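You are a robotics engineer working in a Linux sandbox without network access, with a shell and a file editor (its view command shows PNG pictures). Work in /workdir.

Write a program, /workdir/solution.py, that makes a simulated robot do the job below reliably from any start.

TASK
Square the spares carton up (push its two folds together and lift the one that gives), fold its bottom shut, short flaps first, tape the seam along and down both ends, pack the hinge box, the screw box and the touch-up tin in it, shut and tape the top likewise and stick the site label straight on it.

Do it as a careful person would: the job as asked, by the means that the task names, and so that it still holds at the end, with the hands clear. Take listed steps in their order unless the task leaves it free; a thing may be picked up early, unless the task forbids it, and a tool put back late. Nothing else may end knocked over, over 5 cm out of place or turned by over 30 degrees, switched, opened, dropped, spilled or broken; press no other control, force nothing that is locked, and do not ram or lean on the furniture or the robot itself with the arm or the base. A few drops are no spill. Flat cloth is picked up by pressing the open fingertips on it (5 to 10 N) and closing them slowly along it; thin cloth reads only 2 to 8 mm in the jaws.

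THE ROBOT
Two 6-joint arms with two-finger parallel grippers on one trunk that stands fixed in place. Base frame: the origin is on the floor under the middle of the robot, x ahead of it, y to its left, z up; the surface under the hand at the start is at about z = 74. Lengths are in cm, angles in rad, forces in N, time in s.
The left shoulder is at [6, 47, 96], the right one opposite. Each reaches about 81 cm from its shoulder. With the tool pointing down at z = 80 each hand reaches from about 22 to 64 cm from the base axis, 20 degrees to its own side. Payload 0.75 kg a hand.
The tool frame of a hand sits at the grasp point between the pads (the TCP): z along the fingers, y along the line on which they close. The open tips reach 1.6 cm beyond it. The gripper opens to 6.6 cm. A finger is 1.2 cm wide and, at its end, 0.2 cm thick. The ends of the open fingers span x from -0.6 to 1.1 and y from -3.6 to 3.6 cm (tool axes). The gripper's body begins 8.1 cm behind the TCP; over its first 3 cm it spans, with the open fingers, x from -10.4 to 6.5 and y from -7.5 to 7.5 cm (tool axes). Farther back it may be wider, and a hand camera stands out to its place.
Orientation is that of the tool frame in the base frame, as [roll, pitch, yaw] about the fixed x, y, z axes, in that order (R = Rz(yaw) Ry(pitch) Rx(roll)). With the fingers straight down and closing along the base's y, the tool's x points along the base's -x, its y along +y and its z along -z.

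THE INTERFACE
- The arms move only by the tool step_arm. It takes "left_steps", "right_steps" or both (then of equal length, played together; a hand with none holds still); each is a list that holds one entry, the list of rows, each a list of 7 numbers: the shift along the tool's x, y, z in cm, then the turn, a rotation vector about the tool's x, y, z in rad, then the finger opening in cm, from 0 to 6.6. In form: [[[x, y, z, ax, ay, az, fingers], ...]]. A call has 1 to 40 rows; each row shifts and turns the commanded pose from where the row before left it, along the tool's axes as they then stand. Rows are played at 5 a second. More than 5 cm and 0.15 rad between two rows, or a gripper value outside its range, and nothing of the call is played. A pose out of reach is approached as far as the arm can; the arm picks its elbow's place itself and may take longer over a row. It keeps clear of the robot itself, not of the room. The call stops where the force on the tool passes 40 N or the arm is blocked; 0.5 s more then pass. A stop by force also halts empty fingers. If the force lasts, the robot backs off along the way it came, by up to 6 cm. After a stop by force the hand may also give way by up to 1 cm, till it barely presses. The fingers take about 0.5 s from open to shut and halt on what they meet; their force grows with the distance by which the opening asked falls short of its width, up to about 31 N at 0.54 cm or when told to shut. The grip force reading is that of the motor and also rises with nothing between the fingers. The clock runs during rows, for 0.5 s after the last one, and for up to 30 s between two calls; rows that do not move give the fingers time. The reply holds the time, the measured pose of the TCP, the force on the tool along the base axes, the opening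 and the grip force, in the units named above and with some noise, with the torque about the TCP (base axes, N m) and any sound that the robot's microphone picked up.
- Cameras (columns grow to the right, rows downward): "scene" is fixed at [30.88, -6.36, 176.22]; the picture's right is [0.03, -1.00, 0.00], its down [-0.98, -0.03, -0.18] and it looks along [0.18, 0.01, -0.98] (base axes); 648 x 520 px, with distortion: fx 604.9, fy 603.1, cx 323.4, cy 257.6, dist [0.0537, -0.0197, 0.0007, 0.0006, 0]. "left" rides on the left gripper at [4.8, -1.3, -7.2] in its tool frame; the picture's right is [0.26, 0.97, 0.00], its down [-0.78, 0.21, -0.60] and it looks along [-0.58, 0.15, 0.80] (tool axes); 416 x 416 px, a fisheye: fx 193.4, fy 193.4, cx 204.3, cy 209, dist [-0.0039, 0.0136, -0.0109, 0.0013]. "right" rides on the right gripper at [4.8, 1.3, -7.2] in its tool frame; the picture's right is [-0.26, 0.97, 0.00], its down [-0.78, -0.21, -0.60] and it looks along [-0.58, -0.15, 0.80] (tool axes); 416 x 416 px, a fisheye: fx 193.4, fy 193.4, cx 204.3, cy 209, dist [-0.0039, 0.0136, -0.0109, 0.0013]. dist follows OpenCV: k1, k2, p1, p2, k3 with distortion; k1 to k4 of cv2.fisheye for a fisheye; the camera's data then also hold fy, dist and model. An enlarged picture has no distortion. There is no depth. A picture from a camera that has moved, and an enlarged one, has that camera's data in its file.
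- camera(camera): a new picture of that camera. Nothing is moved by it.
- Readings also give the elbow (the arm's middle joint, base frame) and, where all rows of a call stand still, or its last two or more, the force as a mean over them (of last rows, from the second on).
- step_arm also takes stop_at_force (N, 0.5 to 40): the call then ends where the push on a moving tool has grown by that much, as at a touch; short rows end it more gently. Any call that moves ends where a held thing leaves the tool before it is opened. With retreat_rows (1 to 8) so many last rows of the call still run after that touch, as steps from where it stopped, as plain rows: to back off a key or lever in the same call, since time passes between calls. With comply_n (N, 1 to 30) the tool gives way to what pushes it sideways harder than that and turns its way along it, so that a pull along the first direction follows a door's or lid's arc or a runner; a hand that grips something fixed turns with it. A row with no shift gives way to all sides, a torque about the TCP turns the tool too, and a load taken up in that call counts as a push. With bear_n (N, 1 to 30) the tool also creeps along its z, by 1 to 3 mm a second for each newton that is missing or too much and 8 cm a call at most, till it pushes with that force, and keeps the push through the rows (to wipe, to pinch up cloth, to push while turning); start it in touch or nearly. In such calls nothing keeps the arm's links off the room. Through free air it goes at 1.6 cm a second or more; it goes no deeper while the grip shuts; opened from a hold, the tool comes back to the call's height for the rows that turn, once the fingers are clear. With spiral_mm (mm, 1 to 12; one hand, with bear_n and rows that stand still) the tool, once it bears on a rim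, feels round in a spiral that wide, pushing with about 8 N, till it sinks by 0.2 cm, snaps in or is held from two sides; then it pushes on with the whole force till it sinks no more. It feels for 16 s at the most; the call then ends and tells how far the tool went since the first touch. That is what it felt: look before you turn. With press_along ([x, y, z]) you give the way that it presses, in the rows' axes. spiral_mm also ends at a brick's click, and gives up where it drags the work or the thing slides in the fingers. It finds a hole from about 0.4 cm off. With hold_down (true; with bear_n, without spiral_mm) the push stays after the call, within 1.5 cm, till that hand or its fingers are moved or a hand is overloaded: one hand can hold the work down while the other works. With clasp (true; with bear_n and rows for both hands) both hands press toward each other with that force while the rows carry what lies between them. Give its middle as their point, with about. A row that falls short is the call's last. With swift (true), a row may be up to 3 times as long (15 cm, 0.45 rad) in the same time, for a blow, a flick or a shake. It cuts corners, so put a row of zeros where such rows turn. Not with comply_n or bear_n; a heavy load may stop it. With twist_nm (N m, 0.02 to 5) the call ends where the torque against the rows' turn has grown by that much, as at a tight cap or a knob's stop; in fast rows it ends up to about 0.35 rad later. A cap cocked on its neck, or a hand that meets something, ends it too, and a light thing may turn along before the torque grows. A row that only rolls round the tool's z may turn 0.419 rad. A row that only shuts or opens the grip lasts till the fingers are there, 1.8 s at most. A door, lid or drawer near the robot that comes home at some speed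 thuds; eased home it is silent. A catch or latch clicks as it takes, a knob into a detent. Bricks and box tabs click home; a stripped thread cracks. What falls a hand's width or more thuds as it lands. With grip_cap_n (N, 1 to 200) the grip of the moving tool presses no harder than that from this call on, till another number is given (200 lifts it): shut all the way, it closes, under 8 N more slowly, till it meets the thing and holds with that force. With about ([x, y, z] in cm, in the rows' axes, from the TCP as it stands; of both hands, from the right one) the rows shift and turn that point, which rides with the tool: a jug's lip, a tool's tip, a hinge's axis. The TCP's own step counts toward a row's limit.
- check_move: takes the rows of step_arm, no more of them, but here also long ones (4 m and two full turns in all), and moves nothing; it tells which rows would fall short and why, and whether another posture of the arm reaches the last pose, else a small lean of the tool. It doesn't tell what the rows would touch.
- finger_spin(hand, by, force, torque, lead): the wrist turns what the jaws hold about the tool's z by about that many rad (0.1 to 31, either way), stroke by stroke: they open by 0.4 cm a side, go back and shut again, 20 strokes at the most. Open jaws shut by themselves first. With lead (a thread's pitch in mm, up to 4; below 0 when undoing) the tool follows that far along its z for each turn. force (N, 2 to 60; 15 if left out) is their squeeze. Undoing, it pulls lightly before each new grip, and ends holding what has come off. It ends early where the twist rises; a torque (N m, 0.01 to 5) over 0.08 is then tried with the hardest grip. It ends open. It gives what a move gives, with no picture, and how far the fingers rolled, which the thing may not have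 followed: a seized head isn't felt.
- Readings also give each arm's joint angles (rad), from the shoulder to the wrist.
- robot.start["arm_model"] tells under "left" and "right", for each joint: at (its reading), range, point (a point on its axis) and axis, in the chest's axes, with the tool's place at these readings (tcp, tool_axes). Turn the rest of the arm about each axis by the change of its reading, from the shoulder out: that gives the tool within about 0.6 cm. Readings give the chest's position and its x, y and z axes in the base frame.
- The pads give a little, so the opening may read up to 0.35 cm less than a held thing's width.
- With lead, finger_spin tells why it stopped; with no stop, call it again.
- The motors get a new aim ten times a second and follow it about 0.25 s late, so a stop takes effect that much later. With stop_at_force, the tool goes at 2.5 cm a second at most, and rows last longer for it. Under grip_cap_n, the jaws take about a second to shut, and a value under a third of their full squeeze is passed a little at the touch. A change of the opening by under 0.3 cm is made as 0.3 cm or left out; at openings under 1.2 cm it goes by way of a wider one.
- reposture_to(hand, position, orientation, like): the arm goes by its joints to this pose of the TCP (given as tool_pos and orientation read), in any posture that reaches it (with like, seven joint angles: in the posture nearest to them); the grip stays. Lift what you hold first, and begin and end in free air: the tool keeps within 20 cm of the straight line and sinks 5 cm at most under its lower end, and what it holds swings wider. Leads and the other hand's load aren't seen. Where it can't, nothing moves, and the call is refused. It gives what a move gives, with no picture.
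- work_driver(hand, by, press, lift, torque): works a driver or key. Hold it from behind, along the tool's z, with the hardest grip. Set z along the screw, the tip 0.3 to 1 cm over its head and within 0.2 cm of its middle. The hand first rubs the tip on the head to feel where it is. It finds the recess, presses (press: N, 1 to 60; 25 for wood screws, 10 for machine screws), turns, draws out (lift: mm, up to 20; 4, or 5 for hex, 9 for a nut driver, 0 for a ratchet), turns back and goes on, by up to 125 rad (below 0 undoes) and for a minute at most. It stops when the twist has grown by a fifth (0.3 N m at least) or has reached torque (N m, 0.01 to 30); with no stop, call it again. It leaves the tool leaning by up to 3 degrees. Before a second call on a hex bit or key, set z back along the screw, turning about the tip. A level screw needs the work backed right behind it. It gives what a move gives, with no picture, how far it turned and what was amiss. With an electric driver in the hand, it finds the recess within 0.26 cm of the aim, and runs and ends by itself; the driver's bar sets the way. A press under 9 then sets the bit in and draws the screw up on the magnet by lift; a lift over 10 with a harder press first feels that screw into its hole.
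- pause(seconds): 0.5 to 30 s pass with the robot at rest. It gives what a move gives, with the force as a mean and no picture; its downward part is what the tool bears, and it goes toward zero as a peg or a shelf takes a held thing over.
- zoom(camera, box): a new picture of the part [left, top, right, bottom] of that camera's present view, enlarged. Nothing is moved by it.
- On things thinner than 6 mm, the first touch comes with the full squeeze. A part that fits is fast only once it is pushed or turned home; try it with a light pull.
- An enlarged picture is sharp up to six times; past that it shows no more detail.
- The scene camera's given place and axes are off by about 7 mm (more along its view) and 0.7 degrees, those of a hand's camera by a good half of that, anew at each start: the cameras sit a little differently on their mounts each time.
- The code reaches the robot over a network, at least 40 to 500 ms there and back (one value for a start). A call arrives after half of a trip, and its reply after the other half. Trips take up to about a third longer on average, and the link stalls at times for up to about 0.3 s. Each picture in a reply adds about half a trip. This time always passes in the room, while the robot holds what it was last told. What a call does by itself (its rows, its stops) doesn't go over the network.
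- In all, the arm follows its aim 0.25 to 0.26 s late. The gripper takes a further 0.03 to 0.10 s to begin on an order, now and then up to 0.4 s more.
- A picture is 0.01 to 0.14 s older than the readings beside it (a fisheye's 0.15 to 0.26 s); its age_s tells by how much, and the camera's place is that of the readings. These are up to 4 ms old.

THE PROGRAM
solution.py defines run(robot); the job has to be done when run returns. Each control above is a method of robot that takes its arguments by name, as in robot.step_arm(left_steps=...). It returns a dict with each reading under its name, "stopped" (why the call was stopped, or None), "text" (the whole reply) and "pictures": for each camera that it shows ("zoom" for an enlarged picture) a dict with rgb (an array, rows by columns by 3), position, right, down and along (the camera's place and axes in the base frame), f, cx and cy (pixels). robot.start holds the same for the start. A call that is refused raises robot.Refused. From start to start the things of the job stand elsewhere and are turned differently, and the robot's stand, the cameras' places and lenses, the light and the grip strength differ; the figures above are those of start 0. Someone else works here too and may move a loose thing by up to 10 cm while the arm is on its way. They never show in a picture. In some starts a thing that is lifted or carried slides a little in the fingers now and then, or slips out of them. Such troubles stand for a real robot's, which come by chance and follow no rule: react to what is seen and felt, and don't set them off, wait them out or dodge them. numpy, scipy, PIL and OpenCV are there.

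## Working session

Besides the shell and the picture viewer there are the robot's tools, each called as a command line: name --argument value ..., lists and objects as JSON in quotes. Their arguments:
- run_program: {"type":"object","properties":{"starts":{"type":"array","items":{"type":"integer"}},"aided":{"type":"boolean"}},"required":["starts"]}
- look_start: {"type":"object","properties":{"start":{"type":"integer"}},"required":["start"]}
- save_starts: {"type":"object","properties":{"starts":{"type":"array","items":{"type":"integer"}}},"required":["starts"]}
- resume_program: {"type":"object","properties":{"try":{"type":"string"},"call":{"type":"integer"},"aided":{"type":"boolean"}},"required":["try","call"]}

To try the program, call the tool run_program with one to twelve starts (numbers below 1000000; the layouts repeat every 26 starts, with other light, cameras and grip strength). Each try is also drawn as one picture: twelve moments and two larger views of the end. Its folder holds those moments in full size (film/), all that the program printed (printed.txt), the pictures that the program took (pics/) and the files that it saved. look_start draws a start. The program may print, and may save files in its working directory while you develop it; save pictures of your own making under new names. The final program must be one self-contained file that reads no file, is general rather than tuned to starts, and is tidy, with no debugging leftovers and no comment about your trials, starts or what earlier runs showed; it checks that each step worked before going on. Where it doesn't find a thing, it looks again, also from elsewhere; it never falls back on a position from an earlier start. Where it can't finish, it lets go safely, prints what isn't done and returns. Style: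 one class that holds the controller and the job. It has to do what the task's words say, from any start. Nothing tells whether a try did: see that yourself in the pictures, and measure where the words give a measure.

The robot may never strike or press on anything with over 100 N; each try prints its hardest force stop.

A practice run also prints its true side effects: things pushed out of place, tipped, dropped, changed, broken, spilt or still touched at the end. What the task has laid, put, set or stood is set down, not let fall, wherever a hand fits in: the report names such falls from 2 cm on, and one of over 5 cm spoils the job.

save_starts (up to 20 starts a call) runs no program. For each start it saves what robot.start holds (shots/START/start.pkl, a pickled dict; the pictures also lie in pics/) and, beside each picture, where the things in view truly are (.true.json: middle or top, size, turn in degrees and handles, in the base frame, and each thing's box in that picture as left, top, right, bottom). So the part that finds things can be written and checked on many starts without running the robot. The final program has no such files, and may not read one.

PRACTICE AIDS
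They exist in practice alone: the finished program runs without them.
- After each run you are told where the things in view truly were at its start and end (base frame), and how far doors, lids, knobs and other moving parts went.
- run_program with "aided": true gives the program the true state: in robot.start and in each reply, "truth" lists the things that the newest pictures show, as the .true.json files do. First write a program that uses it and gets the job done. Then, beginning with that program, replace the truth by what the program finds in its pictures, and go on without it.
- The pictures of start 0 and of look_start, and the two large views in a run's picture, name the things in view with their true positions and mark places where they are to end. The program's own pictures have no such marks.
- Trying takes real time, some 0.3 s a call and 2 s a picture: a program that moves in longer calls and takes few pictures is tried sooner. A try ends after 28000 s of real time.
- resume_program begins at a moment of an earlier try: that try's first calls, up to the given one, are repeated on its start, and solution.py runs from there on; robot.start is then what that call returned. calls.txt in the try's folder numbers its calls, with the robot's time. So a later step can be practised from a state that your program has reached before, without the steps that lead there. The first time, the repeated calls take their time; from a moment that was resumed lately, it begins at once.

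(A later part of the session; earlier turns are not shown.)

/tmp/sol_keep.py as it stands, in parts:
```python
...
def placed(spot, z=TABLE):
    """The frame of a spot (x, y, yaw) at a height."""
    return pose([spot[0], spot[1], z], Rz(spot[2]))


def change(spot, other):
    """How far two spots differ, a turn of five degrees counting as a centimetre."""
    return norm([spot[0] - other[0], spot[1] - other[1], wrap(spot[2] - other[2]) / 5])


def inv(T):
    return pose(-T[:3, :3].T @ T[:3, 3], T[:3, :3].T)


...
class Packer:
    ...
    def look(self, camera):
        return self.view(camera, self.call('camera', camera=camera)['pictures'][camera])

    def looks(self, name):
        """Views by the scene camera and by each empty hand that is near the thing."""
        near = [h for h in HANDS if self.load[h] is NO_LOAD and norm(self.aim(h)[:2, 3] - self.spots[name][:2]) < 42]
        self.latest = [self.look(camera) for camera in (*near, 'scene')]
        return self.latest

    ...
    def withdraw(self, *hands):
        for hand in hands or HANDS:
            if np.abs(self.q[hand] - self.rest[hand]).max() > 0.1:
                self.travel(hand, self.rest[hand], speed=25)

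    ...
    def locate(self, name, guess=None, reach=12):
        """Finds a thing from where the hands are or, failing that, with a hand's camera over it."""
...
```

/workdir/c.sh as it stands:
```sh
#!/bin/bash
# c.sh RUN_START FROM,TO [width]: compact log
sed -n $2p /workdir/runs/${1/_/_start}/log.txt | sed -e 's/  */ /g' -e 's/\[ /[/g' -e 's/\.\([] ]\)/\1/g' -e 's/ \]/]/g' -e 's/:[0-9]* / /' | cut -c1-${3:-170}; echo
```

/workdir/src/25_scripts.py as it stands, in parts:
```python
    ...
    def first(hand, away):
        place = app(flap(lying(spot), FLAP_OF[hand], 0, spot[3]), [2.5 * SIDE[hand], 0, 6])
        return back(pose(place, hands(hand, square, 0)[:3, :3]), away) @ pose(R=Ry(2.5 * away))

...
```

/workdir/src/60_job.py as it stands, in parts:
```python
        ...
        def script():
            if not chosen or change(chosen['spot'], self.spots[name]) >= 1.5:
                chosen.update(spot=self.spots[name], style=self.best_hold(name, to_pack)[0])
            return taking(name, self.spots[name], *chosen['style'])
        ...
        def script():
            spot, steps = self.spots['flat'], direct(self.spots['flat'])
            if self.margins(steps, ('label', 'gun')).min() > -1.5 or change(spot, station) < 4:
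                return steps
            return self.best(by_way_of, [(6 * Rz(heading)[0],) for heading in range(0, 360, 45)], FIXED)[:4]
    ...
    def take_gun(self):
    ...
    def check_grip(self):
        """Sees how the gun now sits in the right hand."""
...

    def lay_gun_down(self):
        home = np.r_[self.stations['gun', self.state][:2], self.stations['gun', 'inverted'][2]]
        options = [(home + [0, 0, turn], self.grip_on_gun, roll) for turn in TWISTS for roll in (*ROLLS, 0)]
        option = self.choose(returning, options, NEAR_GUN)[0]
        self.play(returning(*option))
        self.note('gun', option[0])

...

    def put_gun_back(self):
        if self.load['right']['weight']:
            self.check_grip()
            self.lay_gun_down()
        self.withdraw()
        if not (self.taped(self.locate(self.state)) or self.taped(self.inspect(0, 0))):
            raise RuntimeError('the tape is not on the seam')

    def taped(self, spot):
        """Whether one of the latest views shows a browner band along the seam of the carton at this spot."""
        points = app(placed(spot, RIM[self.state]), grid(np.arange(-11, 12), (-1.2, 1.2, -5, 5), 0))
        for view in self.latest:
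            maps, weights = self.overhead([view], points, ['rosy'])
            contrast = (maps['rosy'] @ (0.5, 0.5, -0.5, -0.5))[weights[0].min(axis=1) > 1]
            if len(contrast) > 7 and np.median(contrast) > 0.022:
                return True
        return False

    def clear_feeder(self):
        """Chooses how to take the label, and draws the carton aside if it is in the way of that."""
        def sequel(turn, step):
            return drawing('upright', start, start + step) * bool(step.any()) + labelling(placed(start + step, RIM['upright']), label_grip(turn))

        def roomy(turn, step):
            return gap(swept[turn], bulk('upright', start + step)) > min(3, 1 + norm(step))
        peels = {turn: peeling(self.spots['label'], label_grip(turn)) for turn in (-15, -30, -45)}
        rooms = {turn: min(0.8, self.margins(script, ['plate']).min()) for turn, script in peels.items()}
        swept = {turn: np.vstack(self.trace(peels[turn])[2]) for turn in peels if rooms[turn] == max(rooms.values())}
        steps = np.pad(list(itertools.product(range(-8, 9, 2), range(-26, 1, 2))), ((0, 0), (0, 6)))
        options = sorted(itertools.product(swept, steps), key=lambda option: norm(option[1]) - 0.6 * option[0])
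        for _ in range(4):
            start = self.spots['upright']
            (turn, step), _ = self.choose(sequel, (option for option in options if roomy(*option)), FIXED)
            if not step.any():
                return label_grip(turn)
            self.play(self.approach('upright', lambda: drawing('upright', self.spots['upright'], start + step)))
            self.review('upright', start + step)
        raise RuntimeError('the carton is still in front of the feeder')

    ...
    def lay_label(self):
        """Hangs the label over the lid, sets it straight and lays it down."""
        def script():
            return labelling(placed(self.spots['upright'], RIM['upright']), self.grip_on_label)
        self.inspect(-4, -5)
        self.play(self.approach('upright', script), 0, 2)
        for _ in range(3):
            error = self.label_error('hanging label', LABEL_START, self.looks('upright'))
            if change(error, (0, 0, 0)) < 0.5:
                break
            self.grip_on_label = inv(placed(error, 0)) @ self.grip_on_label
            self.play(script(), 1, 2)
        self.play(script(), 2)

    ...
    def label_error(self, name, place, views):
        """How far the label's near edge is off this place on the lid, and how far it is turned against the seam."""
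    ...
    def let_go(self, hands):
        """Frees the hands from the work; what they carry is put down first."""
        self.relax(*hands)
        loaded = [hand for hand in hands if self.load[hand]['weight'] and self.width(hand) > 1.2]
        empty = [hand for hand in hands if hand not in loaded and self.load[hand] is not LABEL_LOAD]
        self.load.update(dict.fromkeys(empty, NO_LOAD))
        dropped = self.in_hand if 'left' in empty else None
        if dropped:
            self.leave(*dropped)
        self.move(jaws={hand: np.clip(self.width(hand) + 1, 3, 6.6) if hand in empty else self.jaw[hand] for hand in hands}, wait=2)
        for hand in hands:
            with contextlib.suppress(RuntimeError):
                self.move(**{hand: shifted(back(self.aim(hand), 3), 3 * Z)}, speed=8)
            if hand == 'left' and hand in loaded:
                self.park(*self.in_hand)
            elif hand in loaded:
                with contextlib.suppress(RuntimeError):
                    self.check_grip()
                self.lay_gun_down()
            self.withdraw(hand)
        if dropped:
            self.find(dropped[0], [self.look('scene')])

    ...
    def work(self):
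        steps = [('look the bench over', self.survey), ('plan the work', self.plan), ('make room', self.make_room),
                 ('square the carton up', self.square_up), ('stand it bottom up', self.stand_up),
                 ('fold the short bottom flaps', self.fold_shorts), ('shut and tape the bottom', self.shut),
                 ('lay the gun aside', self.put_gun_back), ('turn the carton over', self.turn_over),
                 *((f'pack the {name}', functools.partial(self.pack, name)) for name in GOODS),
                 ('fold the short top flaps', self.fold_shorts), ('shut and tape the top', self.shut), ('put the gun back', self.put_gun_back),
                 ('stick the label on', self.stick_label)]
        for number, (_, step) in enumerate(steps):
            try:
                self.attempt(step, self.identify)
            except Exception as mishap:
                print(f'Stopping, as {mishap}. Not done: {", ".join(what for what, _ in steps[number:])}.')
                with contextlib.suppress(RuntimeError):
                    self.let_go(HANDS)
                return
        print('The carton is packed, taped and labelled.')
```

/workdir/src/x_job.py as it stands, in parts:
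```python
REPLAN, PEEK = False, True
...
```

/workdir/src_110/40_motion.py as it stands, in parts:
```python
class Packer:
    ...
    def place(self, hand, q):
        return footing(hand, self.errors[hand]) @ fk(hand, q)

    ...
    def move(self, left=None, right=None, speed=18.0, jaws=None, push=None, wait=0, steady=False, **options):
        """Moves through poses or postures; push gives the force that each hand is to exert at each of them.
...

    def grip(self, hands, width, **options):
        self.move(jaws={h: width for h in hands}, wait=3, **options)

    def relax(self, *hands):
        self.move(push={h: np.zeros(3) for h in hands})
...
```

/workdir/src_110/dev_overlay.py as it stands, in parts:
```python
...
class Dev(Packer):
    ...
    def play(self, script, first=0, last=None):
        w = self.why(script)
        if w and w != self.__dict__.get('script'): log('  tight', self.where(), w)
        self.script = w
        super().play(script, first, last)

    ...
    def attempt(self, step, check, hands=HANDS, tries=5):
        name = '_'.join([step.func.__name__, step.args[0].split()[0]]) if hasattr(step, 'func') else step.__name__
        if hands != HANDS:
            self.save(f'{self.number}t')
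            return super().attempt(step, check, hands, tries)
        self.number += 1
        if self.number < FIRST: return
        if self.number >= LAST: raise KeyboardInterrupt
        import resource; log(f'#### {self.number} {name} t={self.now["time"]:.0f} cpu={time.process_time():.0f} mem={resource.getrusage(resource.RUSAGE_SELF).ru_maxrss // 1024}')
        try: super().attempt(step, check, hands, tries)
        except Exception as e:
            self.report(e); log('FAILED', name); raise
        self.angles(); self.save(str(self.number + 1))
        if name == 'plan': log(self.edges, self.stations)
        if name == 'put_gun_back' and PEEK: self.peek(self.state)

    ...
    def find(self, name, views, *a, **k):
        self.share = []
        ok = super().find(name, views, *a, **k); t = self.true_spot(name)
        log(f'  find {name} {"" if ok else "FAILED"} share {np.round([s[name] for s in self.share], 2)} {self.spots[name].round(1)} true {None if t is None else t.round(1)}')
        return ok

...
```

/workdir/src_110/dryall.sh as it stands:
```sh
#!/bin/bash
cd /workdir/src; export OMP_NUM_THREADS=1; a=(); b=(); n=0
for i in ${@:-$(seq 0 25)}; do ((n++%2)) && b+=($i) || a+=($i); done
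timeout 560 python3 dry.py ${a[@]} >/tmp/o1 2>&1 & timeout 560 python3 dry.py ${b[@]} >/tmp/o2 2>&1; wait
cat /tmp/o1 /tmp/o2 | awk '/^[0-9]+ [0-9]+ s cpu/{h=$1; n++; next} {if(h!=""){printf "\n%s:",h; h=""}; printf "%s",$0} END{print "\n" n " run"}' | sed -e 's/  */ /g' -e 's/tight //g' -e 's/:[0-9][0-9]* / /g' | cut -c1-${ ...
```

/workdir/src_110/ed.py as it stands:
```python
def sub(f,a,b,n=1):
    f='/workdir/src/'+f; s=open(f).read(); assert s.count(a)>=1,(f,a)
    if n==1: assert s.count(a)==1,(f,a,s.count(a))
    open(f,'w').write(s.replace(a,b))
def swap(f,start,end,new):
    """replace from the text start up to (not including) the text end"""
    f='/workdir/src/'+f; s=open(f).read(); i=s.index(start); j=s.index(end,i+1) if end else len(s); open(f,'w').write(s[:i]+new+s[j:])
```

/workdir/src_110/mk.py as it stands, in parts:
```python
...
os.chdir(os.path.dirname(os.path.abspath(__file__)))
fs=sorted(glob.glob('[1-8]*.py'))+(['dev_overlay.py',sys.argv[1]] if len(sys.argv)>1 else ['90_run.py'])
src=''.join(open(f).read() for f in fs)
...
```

```bash
cd /workdir; for s in 132 137; do n=$(grep -n "#### 15" runs/110_start$s/log.txt | cut -d: -f1); ./c.sh 110_$s $n,\$ 190 | grep -v "^ T\|let_go"; echo; done; grep -h "^  label [hs][at]" runs/110_*/log.txt | paste - - - | cut -c1-200
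```

```text
#### 15 stick_label t=1173 cpu=47 mem=219
[529] peel_label L p[42.3 24.7 84.3] e[0.1 -0.2 -0.1] F[1 -2 1] w2.61
 find label share [0.86] [54.2 21.2 -6.7] true [53.5 21.7 -6]
[532] peel_label L p[46.6 23 83] e[0.1 -0.1 0.3] F[-4 2 2] w2.61
[533] peel_label L p[48.3 22.5 81.9] e[0.1 0.1 -0.1] F[-4 1 3] w2.61
[534] peel_label L p[48.5 22.4 82.4] e[0.2 -0 0.4] F[-10 6 12] w0.16
[535] peel_label L p[36.5 24 87.1] e[0.2 0.2 0.1] F[2 -2 -6] w0.0
[536] peel_label L p[36.3 24 95.8] e[-0.1 0.1 -0.2] F[-0 1 -4] w0.0
[537] inspect R p[43 -14.3 109.2] e[0 0 -0.2] F[-6 -4 -5] w6.59
 find upright share [0.91] [40.9 -12.1 142.5 92.7 90 90 90 90] true [40.9 -11.9 143 88 90 90 90.2 90.3]
[540] lay_label L p[40.5 -5.9 94.9] e[0 0.1 -0.5] F[-5 6 1] w0.0
 find upright share [0.8 0.76] [40.8 -11.7 141.7 92.1 90 90 90 90] true [40.9 -11.9 143 88 90 90 90.2 90.3]
[543] lay_label L p[40.5 -6 92.5] e[0 -0 0.3] F[1 -2 2] w0.0
 label shares [0.43 0.38 0.45 0.29 0.19]
 label hanging label [-0.3 0.2 3.7] true yaw 0.0
[545] lay_label L p[40.5 -6 92.5] e[0 -0 0.3] F[1 -2 2] w0.0
TROUBLE the left hand cannot reach [41 -6 92] [('stick_label', 2118), ('lay_label', 2111), ('rows', 1135), ('posture', 1121)]
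 identify upright [('upright', np.float64(0.83))] [40.9 -12.1 142 92.5 90 90 90 90] true [40.9 -11.9 143 88 90 90 90.2 90.3]
[556] inspect R p[42.7 -14.1 108.9] e[-0.2 0.2 -0.5] F[-6 -6 -4] w6.59
 find upright share [0.86] [40.9 -12.1 142.4 92.7 90 90 90 90] true [40.9 -11.9 143 88 90 90 90.2 90.3]
[559] lay_label L p[40.8 34.6 121.8] e[-0.1 0.1 -0.2] F[3 -1 3] w0.0
[561] lay_label L p[40.3 -5.6 94.2] e[-0.1 0.1 -1.2] F[-3 5 2] w0.0
 find upright share [0.73 0.73] [40.8 -11.7 141.6 92 90 90 90 90] true [40.9 -11.9 143 88 90 90 90.2 90.3]
[564] lay_label L p[40.4 -5.5 92.4] e[-0 0.1 0.2] F[0 -1 2] w0.0
 label shares [0.6 0.52 0.54 0.32 0.18]
 label hanging label [-0 -0.3 -2.8] true yaw -4.0
[567] lay_label L p[40.1 -5.8 92.3] e[-0.1 0.1 0.2] F[-3 6 2] w0.0
 label shares [0.64 0.5 0.62 0.26 0.16]
 label hanging label [-0.2 -0.1 -0.9] true yaw -1.0
[570] lay_label L p[39.1 -5.1 86] e[0.2 -0.1 0.4] F[2 -4 2] w0.0
[571] lay_label R p[46.6 -11.7 91] e[0.4 -0.3 -0] F[0 1 2] w1.72
[572] lay_label R p[43 -9 86.4] e[-0.2 0 0.3] F[0 -0 17] w1.72
[573] lay_label L p[38.9 -5 86.9] e[-0 -0.1 0.7] F[4 -5 -4] w1.4
[574] lay_label L p[36.3 -3 86.7] e[0.1 -0.1 0.6] F[4 -5 -5] w1.4
[575] lay_label L p[33 -0.4 92.7] e[-0 -0 0.3] F[3 -4 -3] w1.4
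[576] lay_label R p[43 -8.9 89.5] e[-0.2 0.1 0.4] F[-0 0 -5] w1.72
[577] stick_label L p[40.3 36.1 133.1] e[0 0.7 -0.6] F[3 -2 0] w1.4
[579] stick_label L p[30.9 42.1 110.8] e[-0 0.1 -0.5] F[-3 0 -4] w1.4
[582] stick_label R p[41.5 -4.8 86.4] e[-0.3 -0.1 0.3] F[-1 -3 15] w1.72
[583] stick_label R p[41.5 -4.8 94.5] e[-0.3 -0.1 0.4] F[1 1 -3] w1.72
[584] inspect R p[42.4 -15.3 110.1] e[-0.2 -0.2 0.8] F[-0 -1 -3] w6.59
 find upright share [0.9] [40.9 -12 142.6 92.7 90 90 90 90] true [40.9 -11.9 143 88 90 90 90.2 90.3]
 label shares [1 1 1 0.73 0.29]
 label stuck label [-0.2 0 -1.5] true yaw -1.0
[587] stick_label R p[31.5 -41.8 110.8] e[0.2 0.1 -0.5] F[4 1 4] w6.59
== 16 call 587 t 1297


#### 15 stick_label t=1195 cpu=47 mem=215
[540] peel_label L p[42.9 15.3 84.6] e[-0.3 0.1 0.2] F[0 -2 3] w2.57
 find label share [0.91] [55.5 12.9 0.2] true [55.5 13 0]
[543] peel_label L p[48 13.7 82.8] e[0.3 -0.2 0.1] F[-3 3 3] w2.57
[544] peel_label L p[49.5 13.4 82.1] e[0 0 0.1] F[-4 3 2] w2.57
[545] peel_label L p[49.8 13.1 82.8] e[0.3 -0.2 0.8] F[-12 9 13] w0.0
[546] peel_label L p[37.7 13.6 87.7] e[0.2 0.2 0.6] F[3 -4 -4] w0.0
[547] peel_label L p[37.6 13.5 96.3] e[0.1 0.1 0.3] F[-0 -0 -4] w0.0
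[548] inspect R p[43.3 -14.3 108.8] e[0.2 -0.2 -0.7] F[-5 -5 -4] w6.6
 find upright share [0.8] [41.4 -12.1 145.2 91.7 90 90 90 90] true [41.7 -12.2 145 87.9 90 90 90.2 90.3]
[551] lay_label L p[40.6 -6 95.1] e[-0.1 0 -0.3] F[-3 5 1] w0.03
 find upright share [0.84] [41.5 -12 144.3 92.7 90 90 90 90] true [41.7 -12.2 145 87.9 90 90 90.2 90.3]
[554] lay_label L p[40.9 -5.9 92.4] e[0.2 0.2 0.2] F[0 -2 2] w0.0
 label shares [0.5 0.5 0.55 0.31 0.25]
 label hanging label [-0.2 -0.3 4.4] true yaw 2.0
[556] lay_label L p[40.9 -5.9 92.4] e[0.2 0.2 0.2] F[0 -2 2] w0.0
TROUBLE the left hand cannot reach [40 -6 92] [('stick_label', 2118), ('lay_label', 2111), ('rows', 1135), ('posture', 1121)]
 identify upright [('upright', np.float64(0.8)), ('upright', np.float64(0.8))] [41.4 -12.1 145.3 91.7 90 90 90 90] true [41.7 -12.2 145 87.9 90 90 90.2 90.3]
[567] inspect R p[43.2 -14.7 108.8] e[0.1 -0.5 -0.8] F[-7 -6 -5] w6.6
 find upright share [0.84] [41.4 -12.2 145.3 91.6 90 90 90 90] true [41.7 -12.2 145 87.9 90 90 90.2 90.3]
[570] lay_label L p[40.8 34.1 121.9] e[0.1 0.2 -0] F[3 -2 4] w0.0
[572] lay_label L p[40 -6 94.2] e[-0.3 0.1 -1.2] F[-4 6 0] w0.0
 find upright share [0.87] [41.5 -12 144.3 92.4 90 90 90 90] true [41.7 -12.2 145 87.9 90 90 90.2 90.3]
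[575] lay_label L p[40.2 -6.2 92.2] e[-0.1 -0.1 -0] F[-0 -2 2] w0.0
 label shares [0.55 0.55 0.6 0.35 0.09]
 label hanging label [-0 0.3 -1] true yaw -4.0
[578] lay_label L p[39.3 -5.2 86] e[0.3 0 0.4] F[1 -2 3] w0.0
[579] lay_label R p[46.9 -11.1 91.1] e[0.3 0.1 0] F[0 1 3] w1.68
[580] lay_label R p[43.5 -8.9 86.4] e[-0 0.1 0.3] F[-3 -2 22] w1.68
[581] lay_label L p[39.2 -5 86.6] e[0.2 0.2 0.4] F[3 -5 -6] w1.39
[582] lay_label L p[36.6 -3.4 86.7] e[0.4 -0.2 0.5] F[3 -6 -5] w1.39
[583] lay_label L p[33.2 -0.9 92.6] e[0.3 0.1 0.2] F[2 -6 -4] w1.39
[584] lay_label R p[43.6 -9 89.1] e[0.1 0 0] F[-0 -0 -4] w1.68
[585] stick_label L p[40.2 36 133.2] e[-0 0.5 -0.5] F[4 -2 2] w1.39
[587] stick_label L p[31.2 42.1 110.7] e[0.2 0 -0.5] F[-3 0 -4] w1.39
[590] stick_label R p[41.9 -4.6 86.4] e[0 0.2 0.3] F[-1 -2 19] w1.68
[591] stick_label R p[41.7 -4.7 94] e[-0.2 0.1 -0] F[0 -1 -4] w1.68
[592] inspect R p[42.8 -15.4 109.5] e[0 -0.3 0.2] F[-1 0 -4] w6.53
 find upright share [0.85] [41.9 -11.7 147.4 91.6 90 90 90 90] true [41.7 -12.2 145 87.9 90 90 90.2 90.3]
 label shares [0.97 0.97 0.97 0.97 0.27]
 label stuck label [-0.2 -0.1 -4.7] true yaw -2.0
[595] stick_label R p[31.7 -51.5 110.5] e[0.2 0.6 -0.4] F[4 -1 4] w6.53
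== 16 call 595 t 1315


  label hanging label [-0.5 -0.5  1.1] true yaw 1.0	  label hanging label [-0.  -0.3  2.2] true yaw 0.0	  label hanging label [ 0.1 -0.1  0.3] true yaw -2.0
  label stuck label [ 0.   0.1 -1.7] true yaw -2.0	  label hanging label [-0.3 -0.   0. ] true yaw -1.0	  label stuck label [-0.6 -0.3 -0.5] true yaw 0.0
  label hanging label [-0.3  0.2  3.7] true yaw 0.0	  label hanging label [-0.  -0.3 -2.8] true yaw -4.0	  label hanging label [-0.2 -0.1 -0.9] true yaw -1.0
  label stuck label [-0.2  0.  -1.5] true yaw -1.0	  label hanging label [-0.4 -0.3 -1.4] true yaw -1.0	  label hanging label [-0.1  0.3  1. ] true yaw 0.0
  label stuck label [-0.2  0.1  0.9] true yaw 1.0	  label hanging label [-0.1  0.1  0.3] true yaw 1.0	  label stuck label [-0.4 -0.1  1.1] true yaw 1.0
  label hanging label [-0.2  0.   2.7] true yaw 3.0	  label hanging label [-0.1  0.   0.2] true yaw 0.0	  label stuck label [-0.3 -0.  -0.5] true yaw 1.0
  label hanging label [-0.2 -0.3  4.4] true yaw 2.0	  label hanging label [-0.   0.3 -1. ] true yaw -4.0	  label stuck label [-0.2 -0.1 -4.7] true yaw -2.0
  label hanging label [-0.6 -0.1  0.3] true yaw 1.0	  label hanging label [0.1 0.2 1.3] true yaw 0.0	  label stuck label [-0.1  0.  -0.4] true yaw 0.0
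  label hanging label [-0.4 -0.3  0.9] true yaw 0.0	  label hanging label [-0.1 -0.1 -0.2] true yaw -1.0	  label stuck label [-0.2 -0.2 -1.3] true yaw -1.0
  label hanging label [-0.4 -0.2  0.4] true yaw 0.0	  label stuck label [-0.7 -0.1  0.6] true yaw 1.0	
```

```bash
cd /workdir; grep -n "TROUBLE\|####" runs/110_start134/log.txt | cut -c1-170 | tail -14; n=$(grep -n "TROUBLE.*lay_gun_down" runs/110_start134/log.txt | cut -d: -f1); ./c.sh 110_134 $((n-8)),$((n+22)) 190;  n=$(grep -n "TROUBLE.*take_gun" runs/110_start134/log.txt | head -1 | cut -d: -f1); ./c.sh 110_134 $((n-6)),$((n+24)) 190
```

```text
137:#### 5 fold_shorts t=289 cpu=21 mem=219
150:#### 6 shut t=312 cpu=22 mem=219
207:TROUBLE a move ended early: stopped in row 17 (right hand): the held thing left the tool; the commanded pose is now the measured one [('tape', 2036), ('take_gun', 198
309:#### 7 put_gun_back t=563 cpu=30 mem=219
327:#### 8 turn_over t=617 cpu=31 mem=219
369:#### 9 pack_hinge t=735 cpu=34 mem=219
385:#### 10 pack_screw t=762 cpu=35 mem=219
398:TROUBLE the screw box did not come down to its place [('pack', 1967), ('put', 1786)]
431:#### 11 pack_tin t=848 cpu=38 mem=219
450:#### 12 fold_shorts t=882 cpu=38 mem=219
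463:#### 13 shut t=901 cpu=39 mem=219
598:#### 14 put_gun_back t=1107 cpu=45 mem=219
605:TROUBLE a move ended early: stopped in row 6 (right hand): the held thing left the tool; the commanded pose is now the measured one [('put_gun_back', 2055), ('lay_gun
621:#### 15 stick_label t=1164 cpu=47 mem=219
== 14 call 534 t 1107
#### 14 put_gun_back t=1107 cpu=45 mem=219
 slip [0.24 0.31 0.31 0.34 0.33 0.24] roller [-0.3 0 -3.57] swing 9.3
 gun in hand (age 0) centre [0.7 -0.5 0.6] handle [0.5 0.6 -0.8] pivot -8.9
[537] lay_gun_down R p[42 -39 130.9] e[-0.1 -0.3 -0.1] F[-3 -1 -7] w2.18 roller [-6.3 7.2 49.2] aim [-6.1 7 49.2] s176
[540] lay_gun_down R p[47.3 -49.6 86.4] e[-0.1 -0 -0.7] F[0 -0 -2] w2.18 roller [-39.9 17.3 -1.8] aim [-40 17.2 -0.6] s2
 NOTE 541 stopped in row 6 (right hand) the held thing left the tool; the commanded pose is now the measured one
[541] lay_gun_down R p[48.1 -49.4 80.1] e[0 0 0] F[-0 1 2] w0.0 roller [-40.6 16.7 -6.7] aim [-40.6 16.7 -6.7] s-3
TROUBLE a move ended early stopped in row 6 (right hand): the held thing left the tool; the commanded pose is now the measured one [('put_gun_back', 2055), ('lay_gun_down', 2000)]
 T btf=90 ftf=90 ltf=90 rtf=90 bw=91 lw=89 rw=89 | spares [36.2, -19.4, 79.2] y146.0 t90
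[543] let_go L p[42.9 -0.9 90.4] e[0 0 0.4] F[7 -6 -3] w0.0 R p[48.2 -49.5 80.1] e[0.1 -0 0] F[-3 1 2] w0.0
[544] let_go L p[42.9 -0.8 90.4] e[-0 0.1 0.4] F[5 -6 -3] w3.0 R p[48.2 -49.5 80.1] e[0.1 -0.1 0] F[-4 2 3] w3.0
[545] let_go L p[43.3 1.2 95.6] e[0.1 0 0.4] F[1 -1 -4] w3.0
[546] let_go L p[31.1 42 111.3] e[-0.2 0.2 -0.1] F[4 -1 4] w3.0
[547] let_go R p[48 -52.4 84.7] e[0.1 -0.2 0.4] F[0 0 -4] w3.0
[548] let_go R p[31.1 -41.6 110.7] e[-0.1 0.1 -0.2] F[4 0 3] w3.0
 identify upright [('upright', np.float64(0.76)), ('upright', np.float64(0.8))] [41.4 -12.1 145.9 90.6 90 90 90 90] true [41.1 -12.2 146 89.1 90 90 90.2 90.3]
 find upright share [0.79 0.79] [41.4 -12.1 145.9 90.6 90 90 90 90] true [41.1 -12.2 146 89.1 90 90 90.2 90.3]
 T btf=90 ftf=90 ltf=90 rtf=90 lw=89 | spares [36.2, -19.4, 79.2] y146.0 t90
== 15 call 552 t 1143
[553] peek L p[23.8 3.4 90.1] e[-0.2 0.1 -0.3] F[-2 6 0] w6.59
[555] peek L p[31.4 42 111.3] e[0.1 0.1 -0.1] F[4 0 2] w6.59
[556] peek R p[58.8 -27.8 89.5] e[0.1 -0.3 0.1] F[-6 -3 1] w6.59
[558] peek R p[30.9 -41.6 110.6] e[-0.3 0.1 -0.3] F[3 0 1] w6.59
#### 15 stick_label t=1164 cpu=47 mem=219
[559] peel_label L p[47.6 19.1 84.5] e[0.4 0.1 0.1] F[1 -1 2] w2.59
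 find label share [0.91] [59.1 15.5 -6.1] true [58.8 15.1 -7]
[562] peel_label L p[51.6 17.2 82.9] e[0.1 -0.1 0.2] F[-4 2 3] w2.59
[563] peel_label L p[53.3 16.5 82] e[0 -0 -0] F[-4 1 3] w2.59
[564] peel_label L p[53.5 16.5 82.4] e[0.2 -0.1 0.3] F[-9 6 10] w0.15
[565] peel_label L p[41.5 17.9 87.2] e[0.1 0 0.2] F[3 -3 -5] w0.0

 find gun share [0.91] [58.2 -46.7 7.2] true [57.5 -47 7]
[215] take_gun R p[55 -48.9 82.2] e[-0 -0 -0.1] F[-7 1 1] w5.48
[216] take_gun R p[55.1 -49 76.5] e[0.1 -0.1 0.2] F[0 0 3] w5.48
[217] take_gun R p[55.1 -48.9 76.4] e[0 -0 0.1] F[1 0 2] w2.18
 NOTE 218 stopped in row 17 (right hand) the held thing left the tool; the commanded pose is now the measured one
[218] take_gun R p[47.4 -48.9 87.7] e[0 0 0] F[-2 1 -0] w0.0 roller [-42.8 18 -7.5] aim [-42.8 18 -7.5] s-3
TROUBLE a move ended early stopped in row 17 (right hand): the held thing left the tool; the commanded pose is now the measured one [('tape', 2036), ('take_gun', 1980)]
 T bbf=90 fbf=90 lbf=90 rbf=90 btf=-0 ftf=2 ltf=-0 bw=91 lw=89 | spares [32.8, -18.6, 87.6] y-32.0 t90 | inside [37.4, -11.2, 92.1] y-32.0 tNone
[220] let_go R p[47.5 -48.9 88.4] e[0.1 -0 0.7] F[6 -2 -3] w0.0
[221] let_go R p[47.4 -48.9 88.4] e[0 -0 0.7] F[6 -3 -4] w3.0
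[222] let_go R p[47.7 -51.8 92.2] e[0 -0.1 0.5] F[1 0 -2] w3.0
[223] let_go R p[31 -41.8 110.9] e[-0.1 -0 0] F[4 0 3] w3.0
[224] inspect R p[40.5 -17 109.3] e[0 0 0.1] F[-6 -5 -6] w6.59
 find inverted share [0.82] [37.7 -11 149.2 88.6 90 90 90 90] true [37.4 -11.2 148 89.2 89.7 89.7 89.4 89.4]
 confirm lit card 9999
 confirm lit card 9999
 seam right [3.54 -0.18 -0.25]
 seam scene [3.7 0 -0.25]
[228] tape L p[32.1 -8.1 94.6] e[-0.1 -0 -0.1] F[0 -2 28] w4.62
[229] take_gun R p[54.9 -48.7 85.8] e[-0.2 0.2 -0.5] F[-0 -0 1] w5.51
[230] take_gun R p[55 -48.8 82.3] e[-0 0.1 0] F[1 -0 3] w5.51
 find gun FAILED share [0.08 0.4] [58.2 -46.7 7.2] true [46.6 -42.3 53]
[232] take_gun R p[30.8 -41.9 110.7] e[-0.3 -0.2 -0.2] F[4 -0 2] w5.51
 find gun share [0.04 0.81] [47.2 -42 54] true [46.6 -42.3 53]
[235] take_gun R p[46.9 -45.7 86.6] e[0.3 0.1 0.3] F[-4 0 1] w5.51
[236] take_gun R p[46.6 -45.8 82.2] e[-0 0 -0.1] F[1 1 2] w5.51
 find gun share [0.72 0.72] [47.4 -42 53.4] true [46.6 -42.3 53]
[238] take_gun R p[46.7 -45.9 82.2] e[-0 -0.1 -0.1] F[-4 0 -0] w5.51
[239] take_gun R p[46.8 -45.8 76.4] e[0 -0.1 0.1] F[-0 -0 4] w5.51
[240] take_gun R p[46.8 -45.9 76.2] e[-0 -0.1 -0.1] F[1 0 6] w2.18
[241] take_gun R p[46.8 -45.6 87] e[0.1 0.2 0.2] F[2 0 -9] w2.18 roller [-30.3 7.7 -7.9] aim [-30.2 7.9 -8.1] s-1
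```

```bash
cd /workdir; grep -h "^  slip\|gun in hand" runs/110_start134/log.txt | cut -c1-120; ls runs/110_start134; grep -c "left the tool" runs/1[01]*/log.txt | grep -v ":0"; grep -h "TROUBLE.*left the tool" runs/1[01]*/log.txt runs/09[79]*/log.txt | sed -e 's/.*row \([0-9]*\) (\(.*\) hand).*\[/\1 \2 /' | sed -e "s/, [0-9]*)//g" -e "s/[(',]//g" | sort -k3 | uniq -c
```

```text
  slip [0.83 0.83 0.83 0.83 0.23 0.2 ] roller [ 0.32  0.   -0.26] swing 1.4
  gun in hand (age 0): centre [-0.1  0.1 -0.2] handle [-0.2  0.1 -0.4] pivot -0.8
  slip [0.94 0.94 0.97 0.97 0.97 0.37] roller [ 0.45  0.   -1.88] swing 6.2
  gun in hand (age 0): centre [0.  0.1 0. ] handle [-0.   0.3 -0. ] pivot -0.2
  slip [0.54 0.55 0.54 0.51 0.42 0.35] roller [-0.04  0.   -2.16] swing 6.8
  gun in hand (age 0): centre [ 0.1 -0.2 -0.2] handle [ 0.   0.3 -0.7] pivot -2.6
  slip [0.74 0.7  0.67 0.16 0.16 0.08] roller [ 0.26  0.   -0.3 ] swing 0.5
  gun in hand (age 0): centre [-0.1 -0.  -0.2] handle [-0.3  0.  -0.4] pivot -1.4
  slip [0.62 0.59 0.61 0.62 0.34 0.33] roller [ 0.39  0.   -0.32] swing 0.3
  gun in hand (age 0): centre [0.1 0.1 0.1] handle [ 0.   0.1 -0. ] pivot -0.6
  slip [0.24 0.31 0.31 0.34 0.33 0.24] roller [-0.3   0.   -3.57] swing 9.3
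  gun in hand (age 0): centre [ 0.7 -0.5  0.6] handle [ 0.5  0.6 -0.8] pivot -8.9
1.pkl
10.pkl
11.pkl
12.pkl
13.pkl
13t.pkl
14.pkl
15.pkl
16.pkl
2.pkl
3.pkl
4.pkl
5.pkl
6.pkl
6t.pkl
7.pkl
8.pkl
9.pkl
calls.txt
dump
film
film.png
fric.txt
log.txt
pics
printed.txt
solution.py
runs/101_start33/log.txt:2
runs/101_start39/log.txt:2
runs/104_start33/log.txt:2
runs/104_start50/log.txt:2
runs/110_start130/log.txt:2
runs/110_start134/log.txt:6
runs/110_start140/log.txt:2
      1 3 right let_go lay_gun_down travel]
      1 4 left make_room park put]
      4 5 left make_room pick]
      4 5 left pack pick]
      1 1 right put_gun_back lay_gun_down]
      1 6 right put_gun_back lay_gun_down]
      1 10 right tape take_gun]
      1 12 right tape take_gun]
      1 17 right tape take_gun]
```

View /workdir/runs/110_start134/film.png

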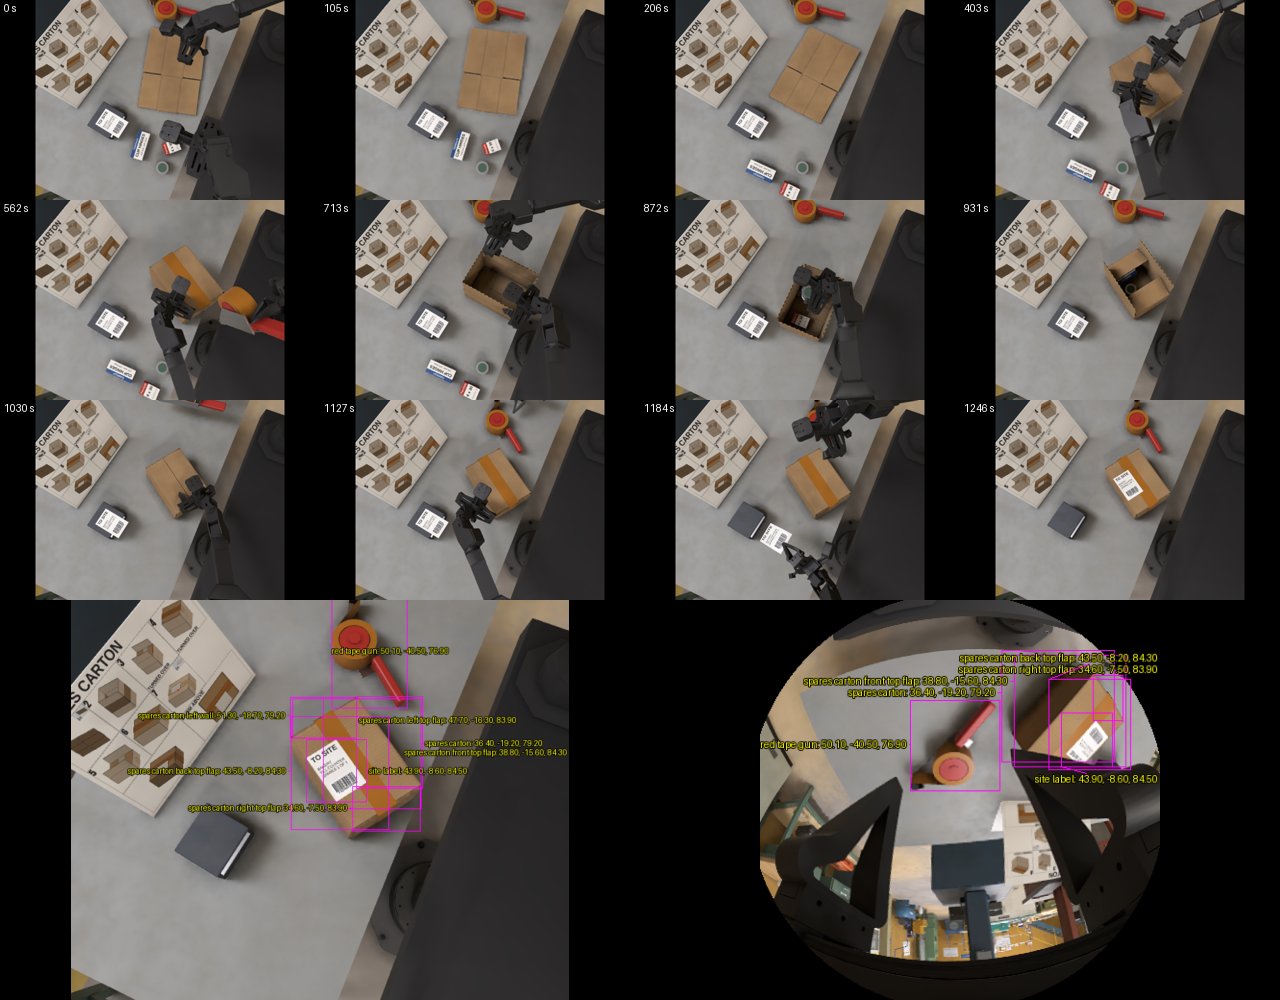

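```bash
cd /workdir/src; cat > /tmp/e.py <<'EOF'
from ed import *
sub('60_job.py','''    def lay_gun_down(self):
        home = np.r_[self.stations['gun', self.state][:2], self.stations['gun', 'inverted'][2]]
        options = [(home + [0, 0, turn],''','''    def gun_home(self):
        """Where the gun was last found, turned as it lay at first."""
        return np.r_[self.stations['gun', self.state][:2], self.stations['gun', 'inverted'][2]]

    def lay_gun_down(self):
        options = [(self.gun_home() + [0, 0, turn],''')
sub('60_job.py','''    def put_gun_back(self):
''','''    def lay_gun_aside(self):
''')
sub('60_job.py','''    def taped(self, spot):''','''    def put_gun_back(self):
        """Sets the gun right if it has not come to lie in its place."""
        if change(self.locate('gun'), self.gun_home()) > 4:
            self.take_gun()
            self.check_grip()
            self.lay_gun_down()
        self.withdraw()

    def taped(self, spot):''')
sub('60_job.py',"('lay the gun aside', self.put_gun_back)","('lay the gun aside', self.lay_gun_aside)")
sub('60_job.py',"""('put the gun back', self.put_gun_back),
                 ('stick the label on', self.stick_label)]""","""('lay the gun aside', self.lay_gun_aside),
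                 ('stick the label on', self.stick_label), ('put the gun back', self.put_gun_back)]""")
sub('60_job.py','''        for _ in range(3):
            error = self.label_error(''','''        for _ in range(4):
            error = self.label_error(''')
sub('60_job.py','''inv(placed(error, 0)) @ self.grip_on_label
            self.play(script(), 1, 2)''','''inv(placed(0.65 * error, 0)) @ self.grip_on_label
            self.play(script(), 0, 2)''')
sub('60_job.py','''        if dropped:
            self.find(dropped[0], [self.look('scene')])
''','''        if dropped:
            self.find(dropped[0], [self.look('scene')])
        if self.stations and 'gun' not in self.obstacles:
            self.find('gun', self.looks('gun'), 24)
''')
sub('40_motion.py','''    def grip(self, hands, width, **options):
        self.move(jaws={h: width for h in hands}, wait=3, **options)

''','')
sub('dev_overlay.py',"name == 'put_gun_back' and PEEK","name == 'lay_gun_aside' and PEEK")
EOF
grep -n "\.grip(" [0-9]*.py; PYTHONPATH=. python3 /tmp/e.py; ./st.sh - - 0 99; cd ..; python3 pk.py 110; cat sum.sh; python3 cx.py 110 | cut -c1-200; cd src; ./dryall.sh
```

```text
#!/bin/bash
# sum.sh RUN [pattern] : troubles per start
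for d in /workdir/runs/$1_start*; do echo "=== $(basename $d) $(grep -c . $d/log.txt) lines, $(grep '^####' $d/log.txt | tail -1)"
awk '/^####/{st=$2" "$3} /TROUBLE|FAILED/{print NR": ["st"] "$0}' $d/log.txt | sed -e "s/(the readings are from after the stop); the commanded pose is now the measured one//" -e "s/a move ended early: //" -e "s/the force on the tool passed its limit at//" -e "s/[()']//g" -e "s/TROUBLE//" | cut -c1-${W:-190} | head -${N:-8}; done
130:6 sw1.3 0,6,165,0 ... | ............ | ...S27
130:13 sw-2.2 0,27,165,4 ... | ............ | ...(3)S26
131:6 sw9.6 0,6,165,0 ... | .....3...... | ...S26
131:13 sw2.7 0,27,165,0 ... | ............ | ..(3).S26
132:6 sw6.4 0,6,165,0 .... | X........... | ...S27
132:13 sw2.1 0,27,165,4 .1S3(5). | 1(0)............ | 1(7)..S25S27
133:6 sw8.3 0,6,165,0 ... | .......3.... | ...S27
133:13 sw5.1 0,27,165,4 ..1 | ...........1. | ..(3).S25S27
134:6 sw6.2 0,6,165,0 ... | ............ | ...S26
134:13 sw0.3 0,27,165,0 ..(3)1 | .(0)........... | .(4)..S25S27
135:6 sw2.4 0,6,155,0 ... | ........1... | ..1S27
135:13 sw2.3 0,27,165,0 .1(4). | .(0)........... | .(5)..S25S27(1)

137:6 sw1.2 0,6,165,0 .... | X........... | ...S27
137:13 sw1.1 0,27,160,0 ... | X........... | ...(2)S26
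138:6 sw5.8 0,6,165,0 ... | ...........1. | ...S27
138:13 sw-0.2 0,27,150,0 ... | ............ | ..(2).S27
139:6 sw9.7 0,6,165,0 ... | .....3...... | ...S27(2)
139:13 sw5.8 0,27,165,0 ..(2). | .(0)........... | .(4).(6).S25S27
140:6 sw1.1 0,6,165,0 ... | ............ | ...S27(3)
140:13 sw3.6 0,27,165,0 .1(4)1 | .(0)........... | .(4)1(8).S25S27(4)
141:6 sw-0.5 0,6,150,0 ... | .........1... | ..1S27(2) !a move ended early: stopped  !a move ended early: stopped  !a move ended early: stopped 

26 run
```

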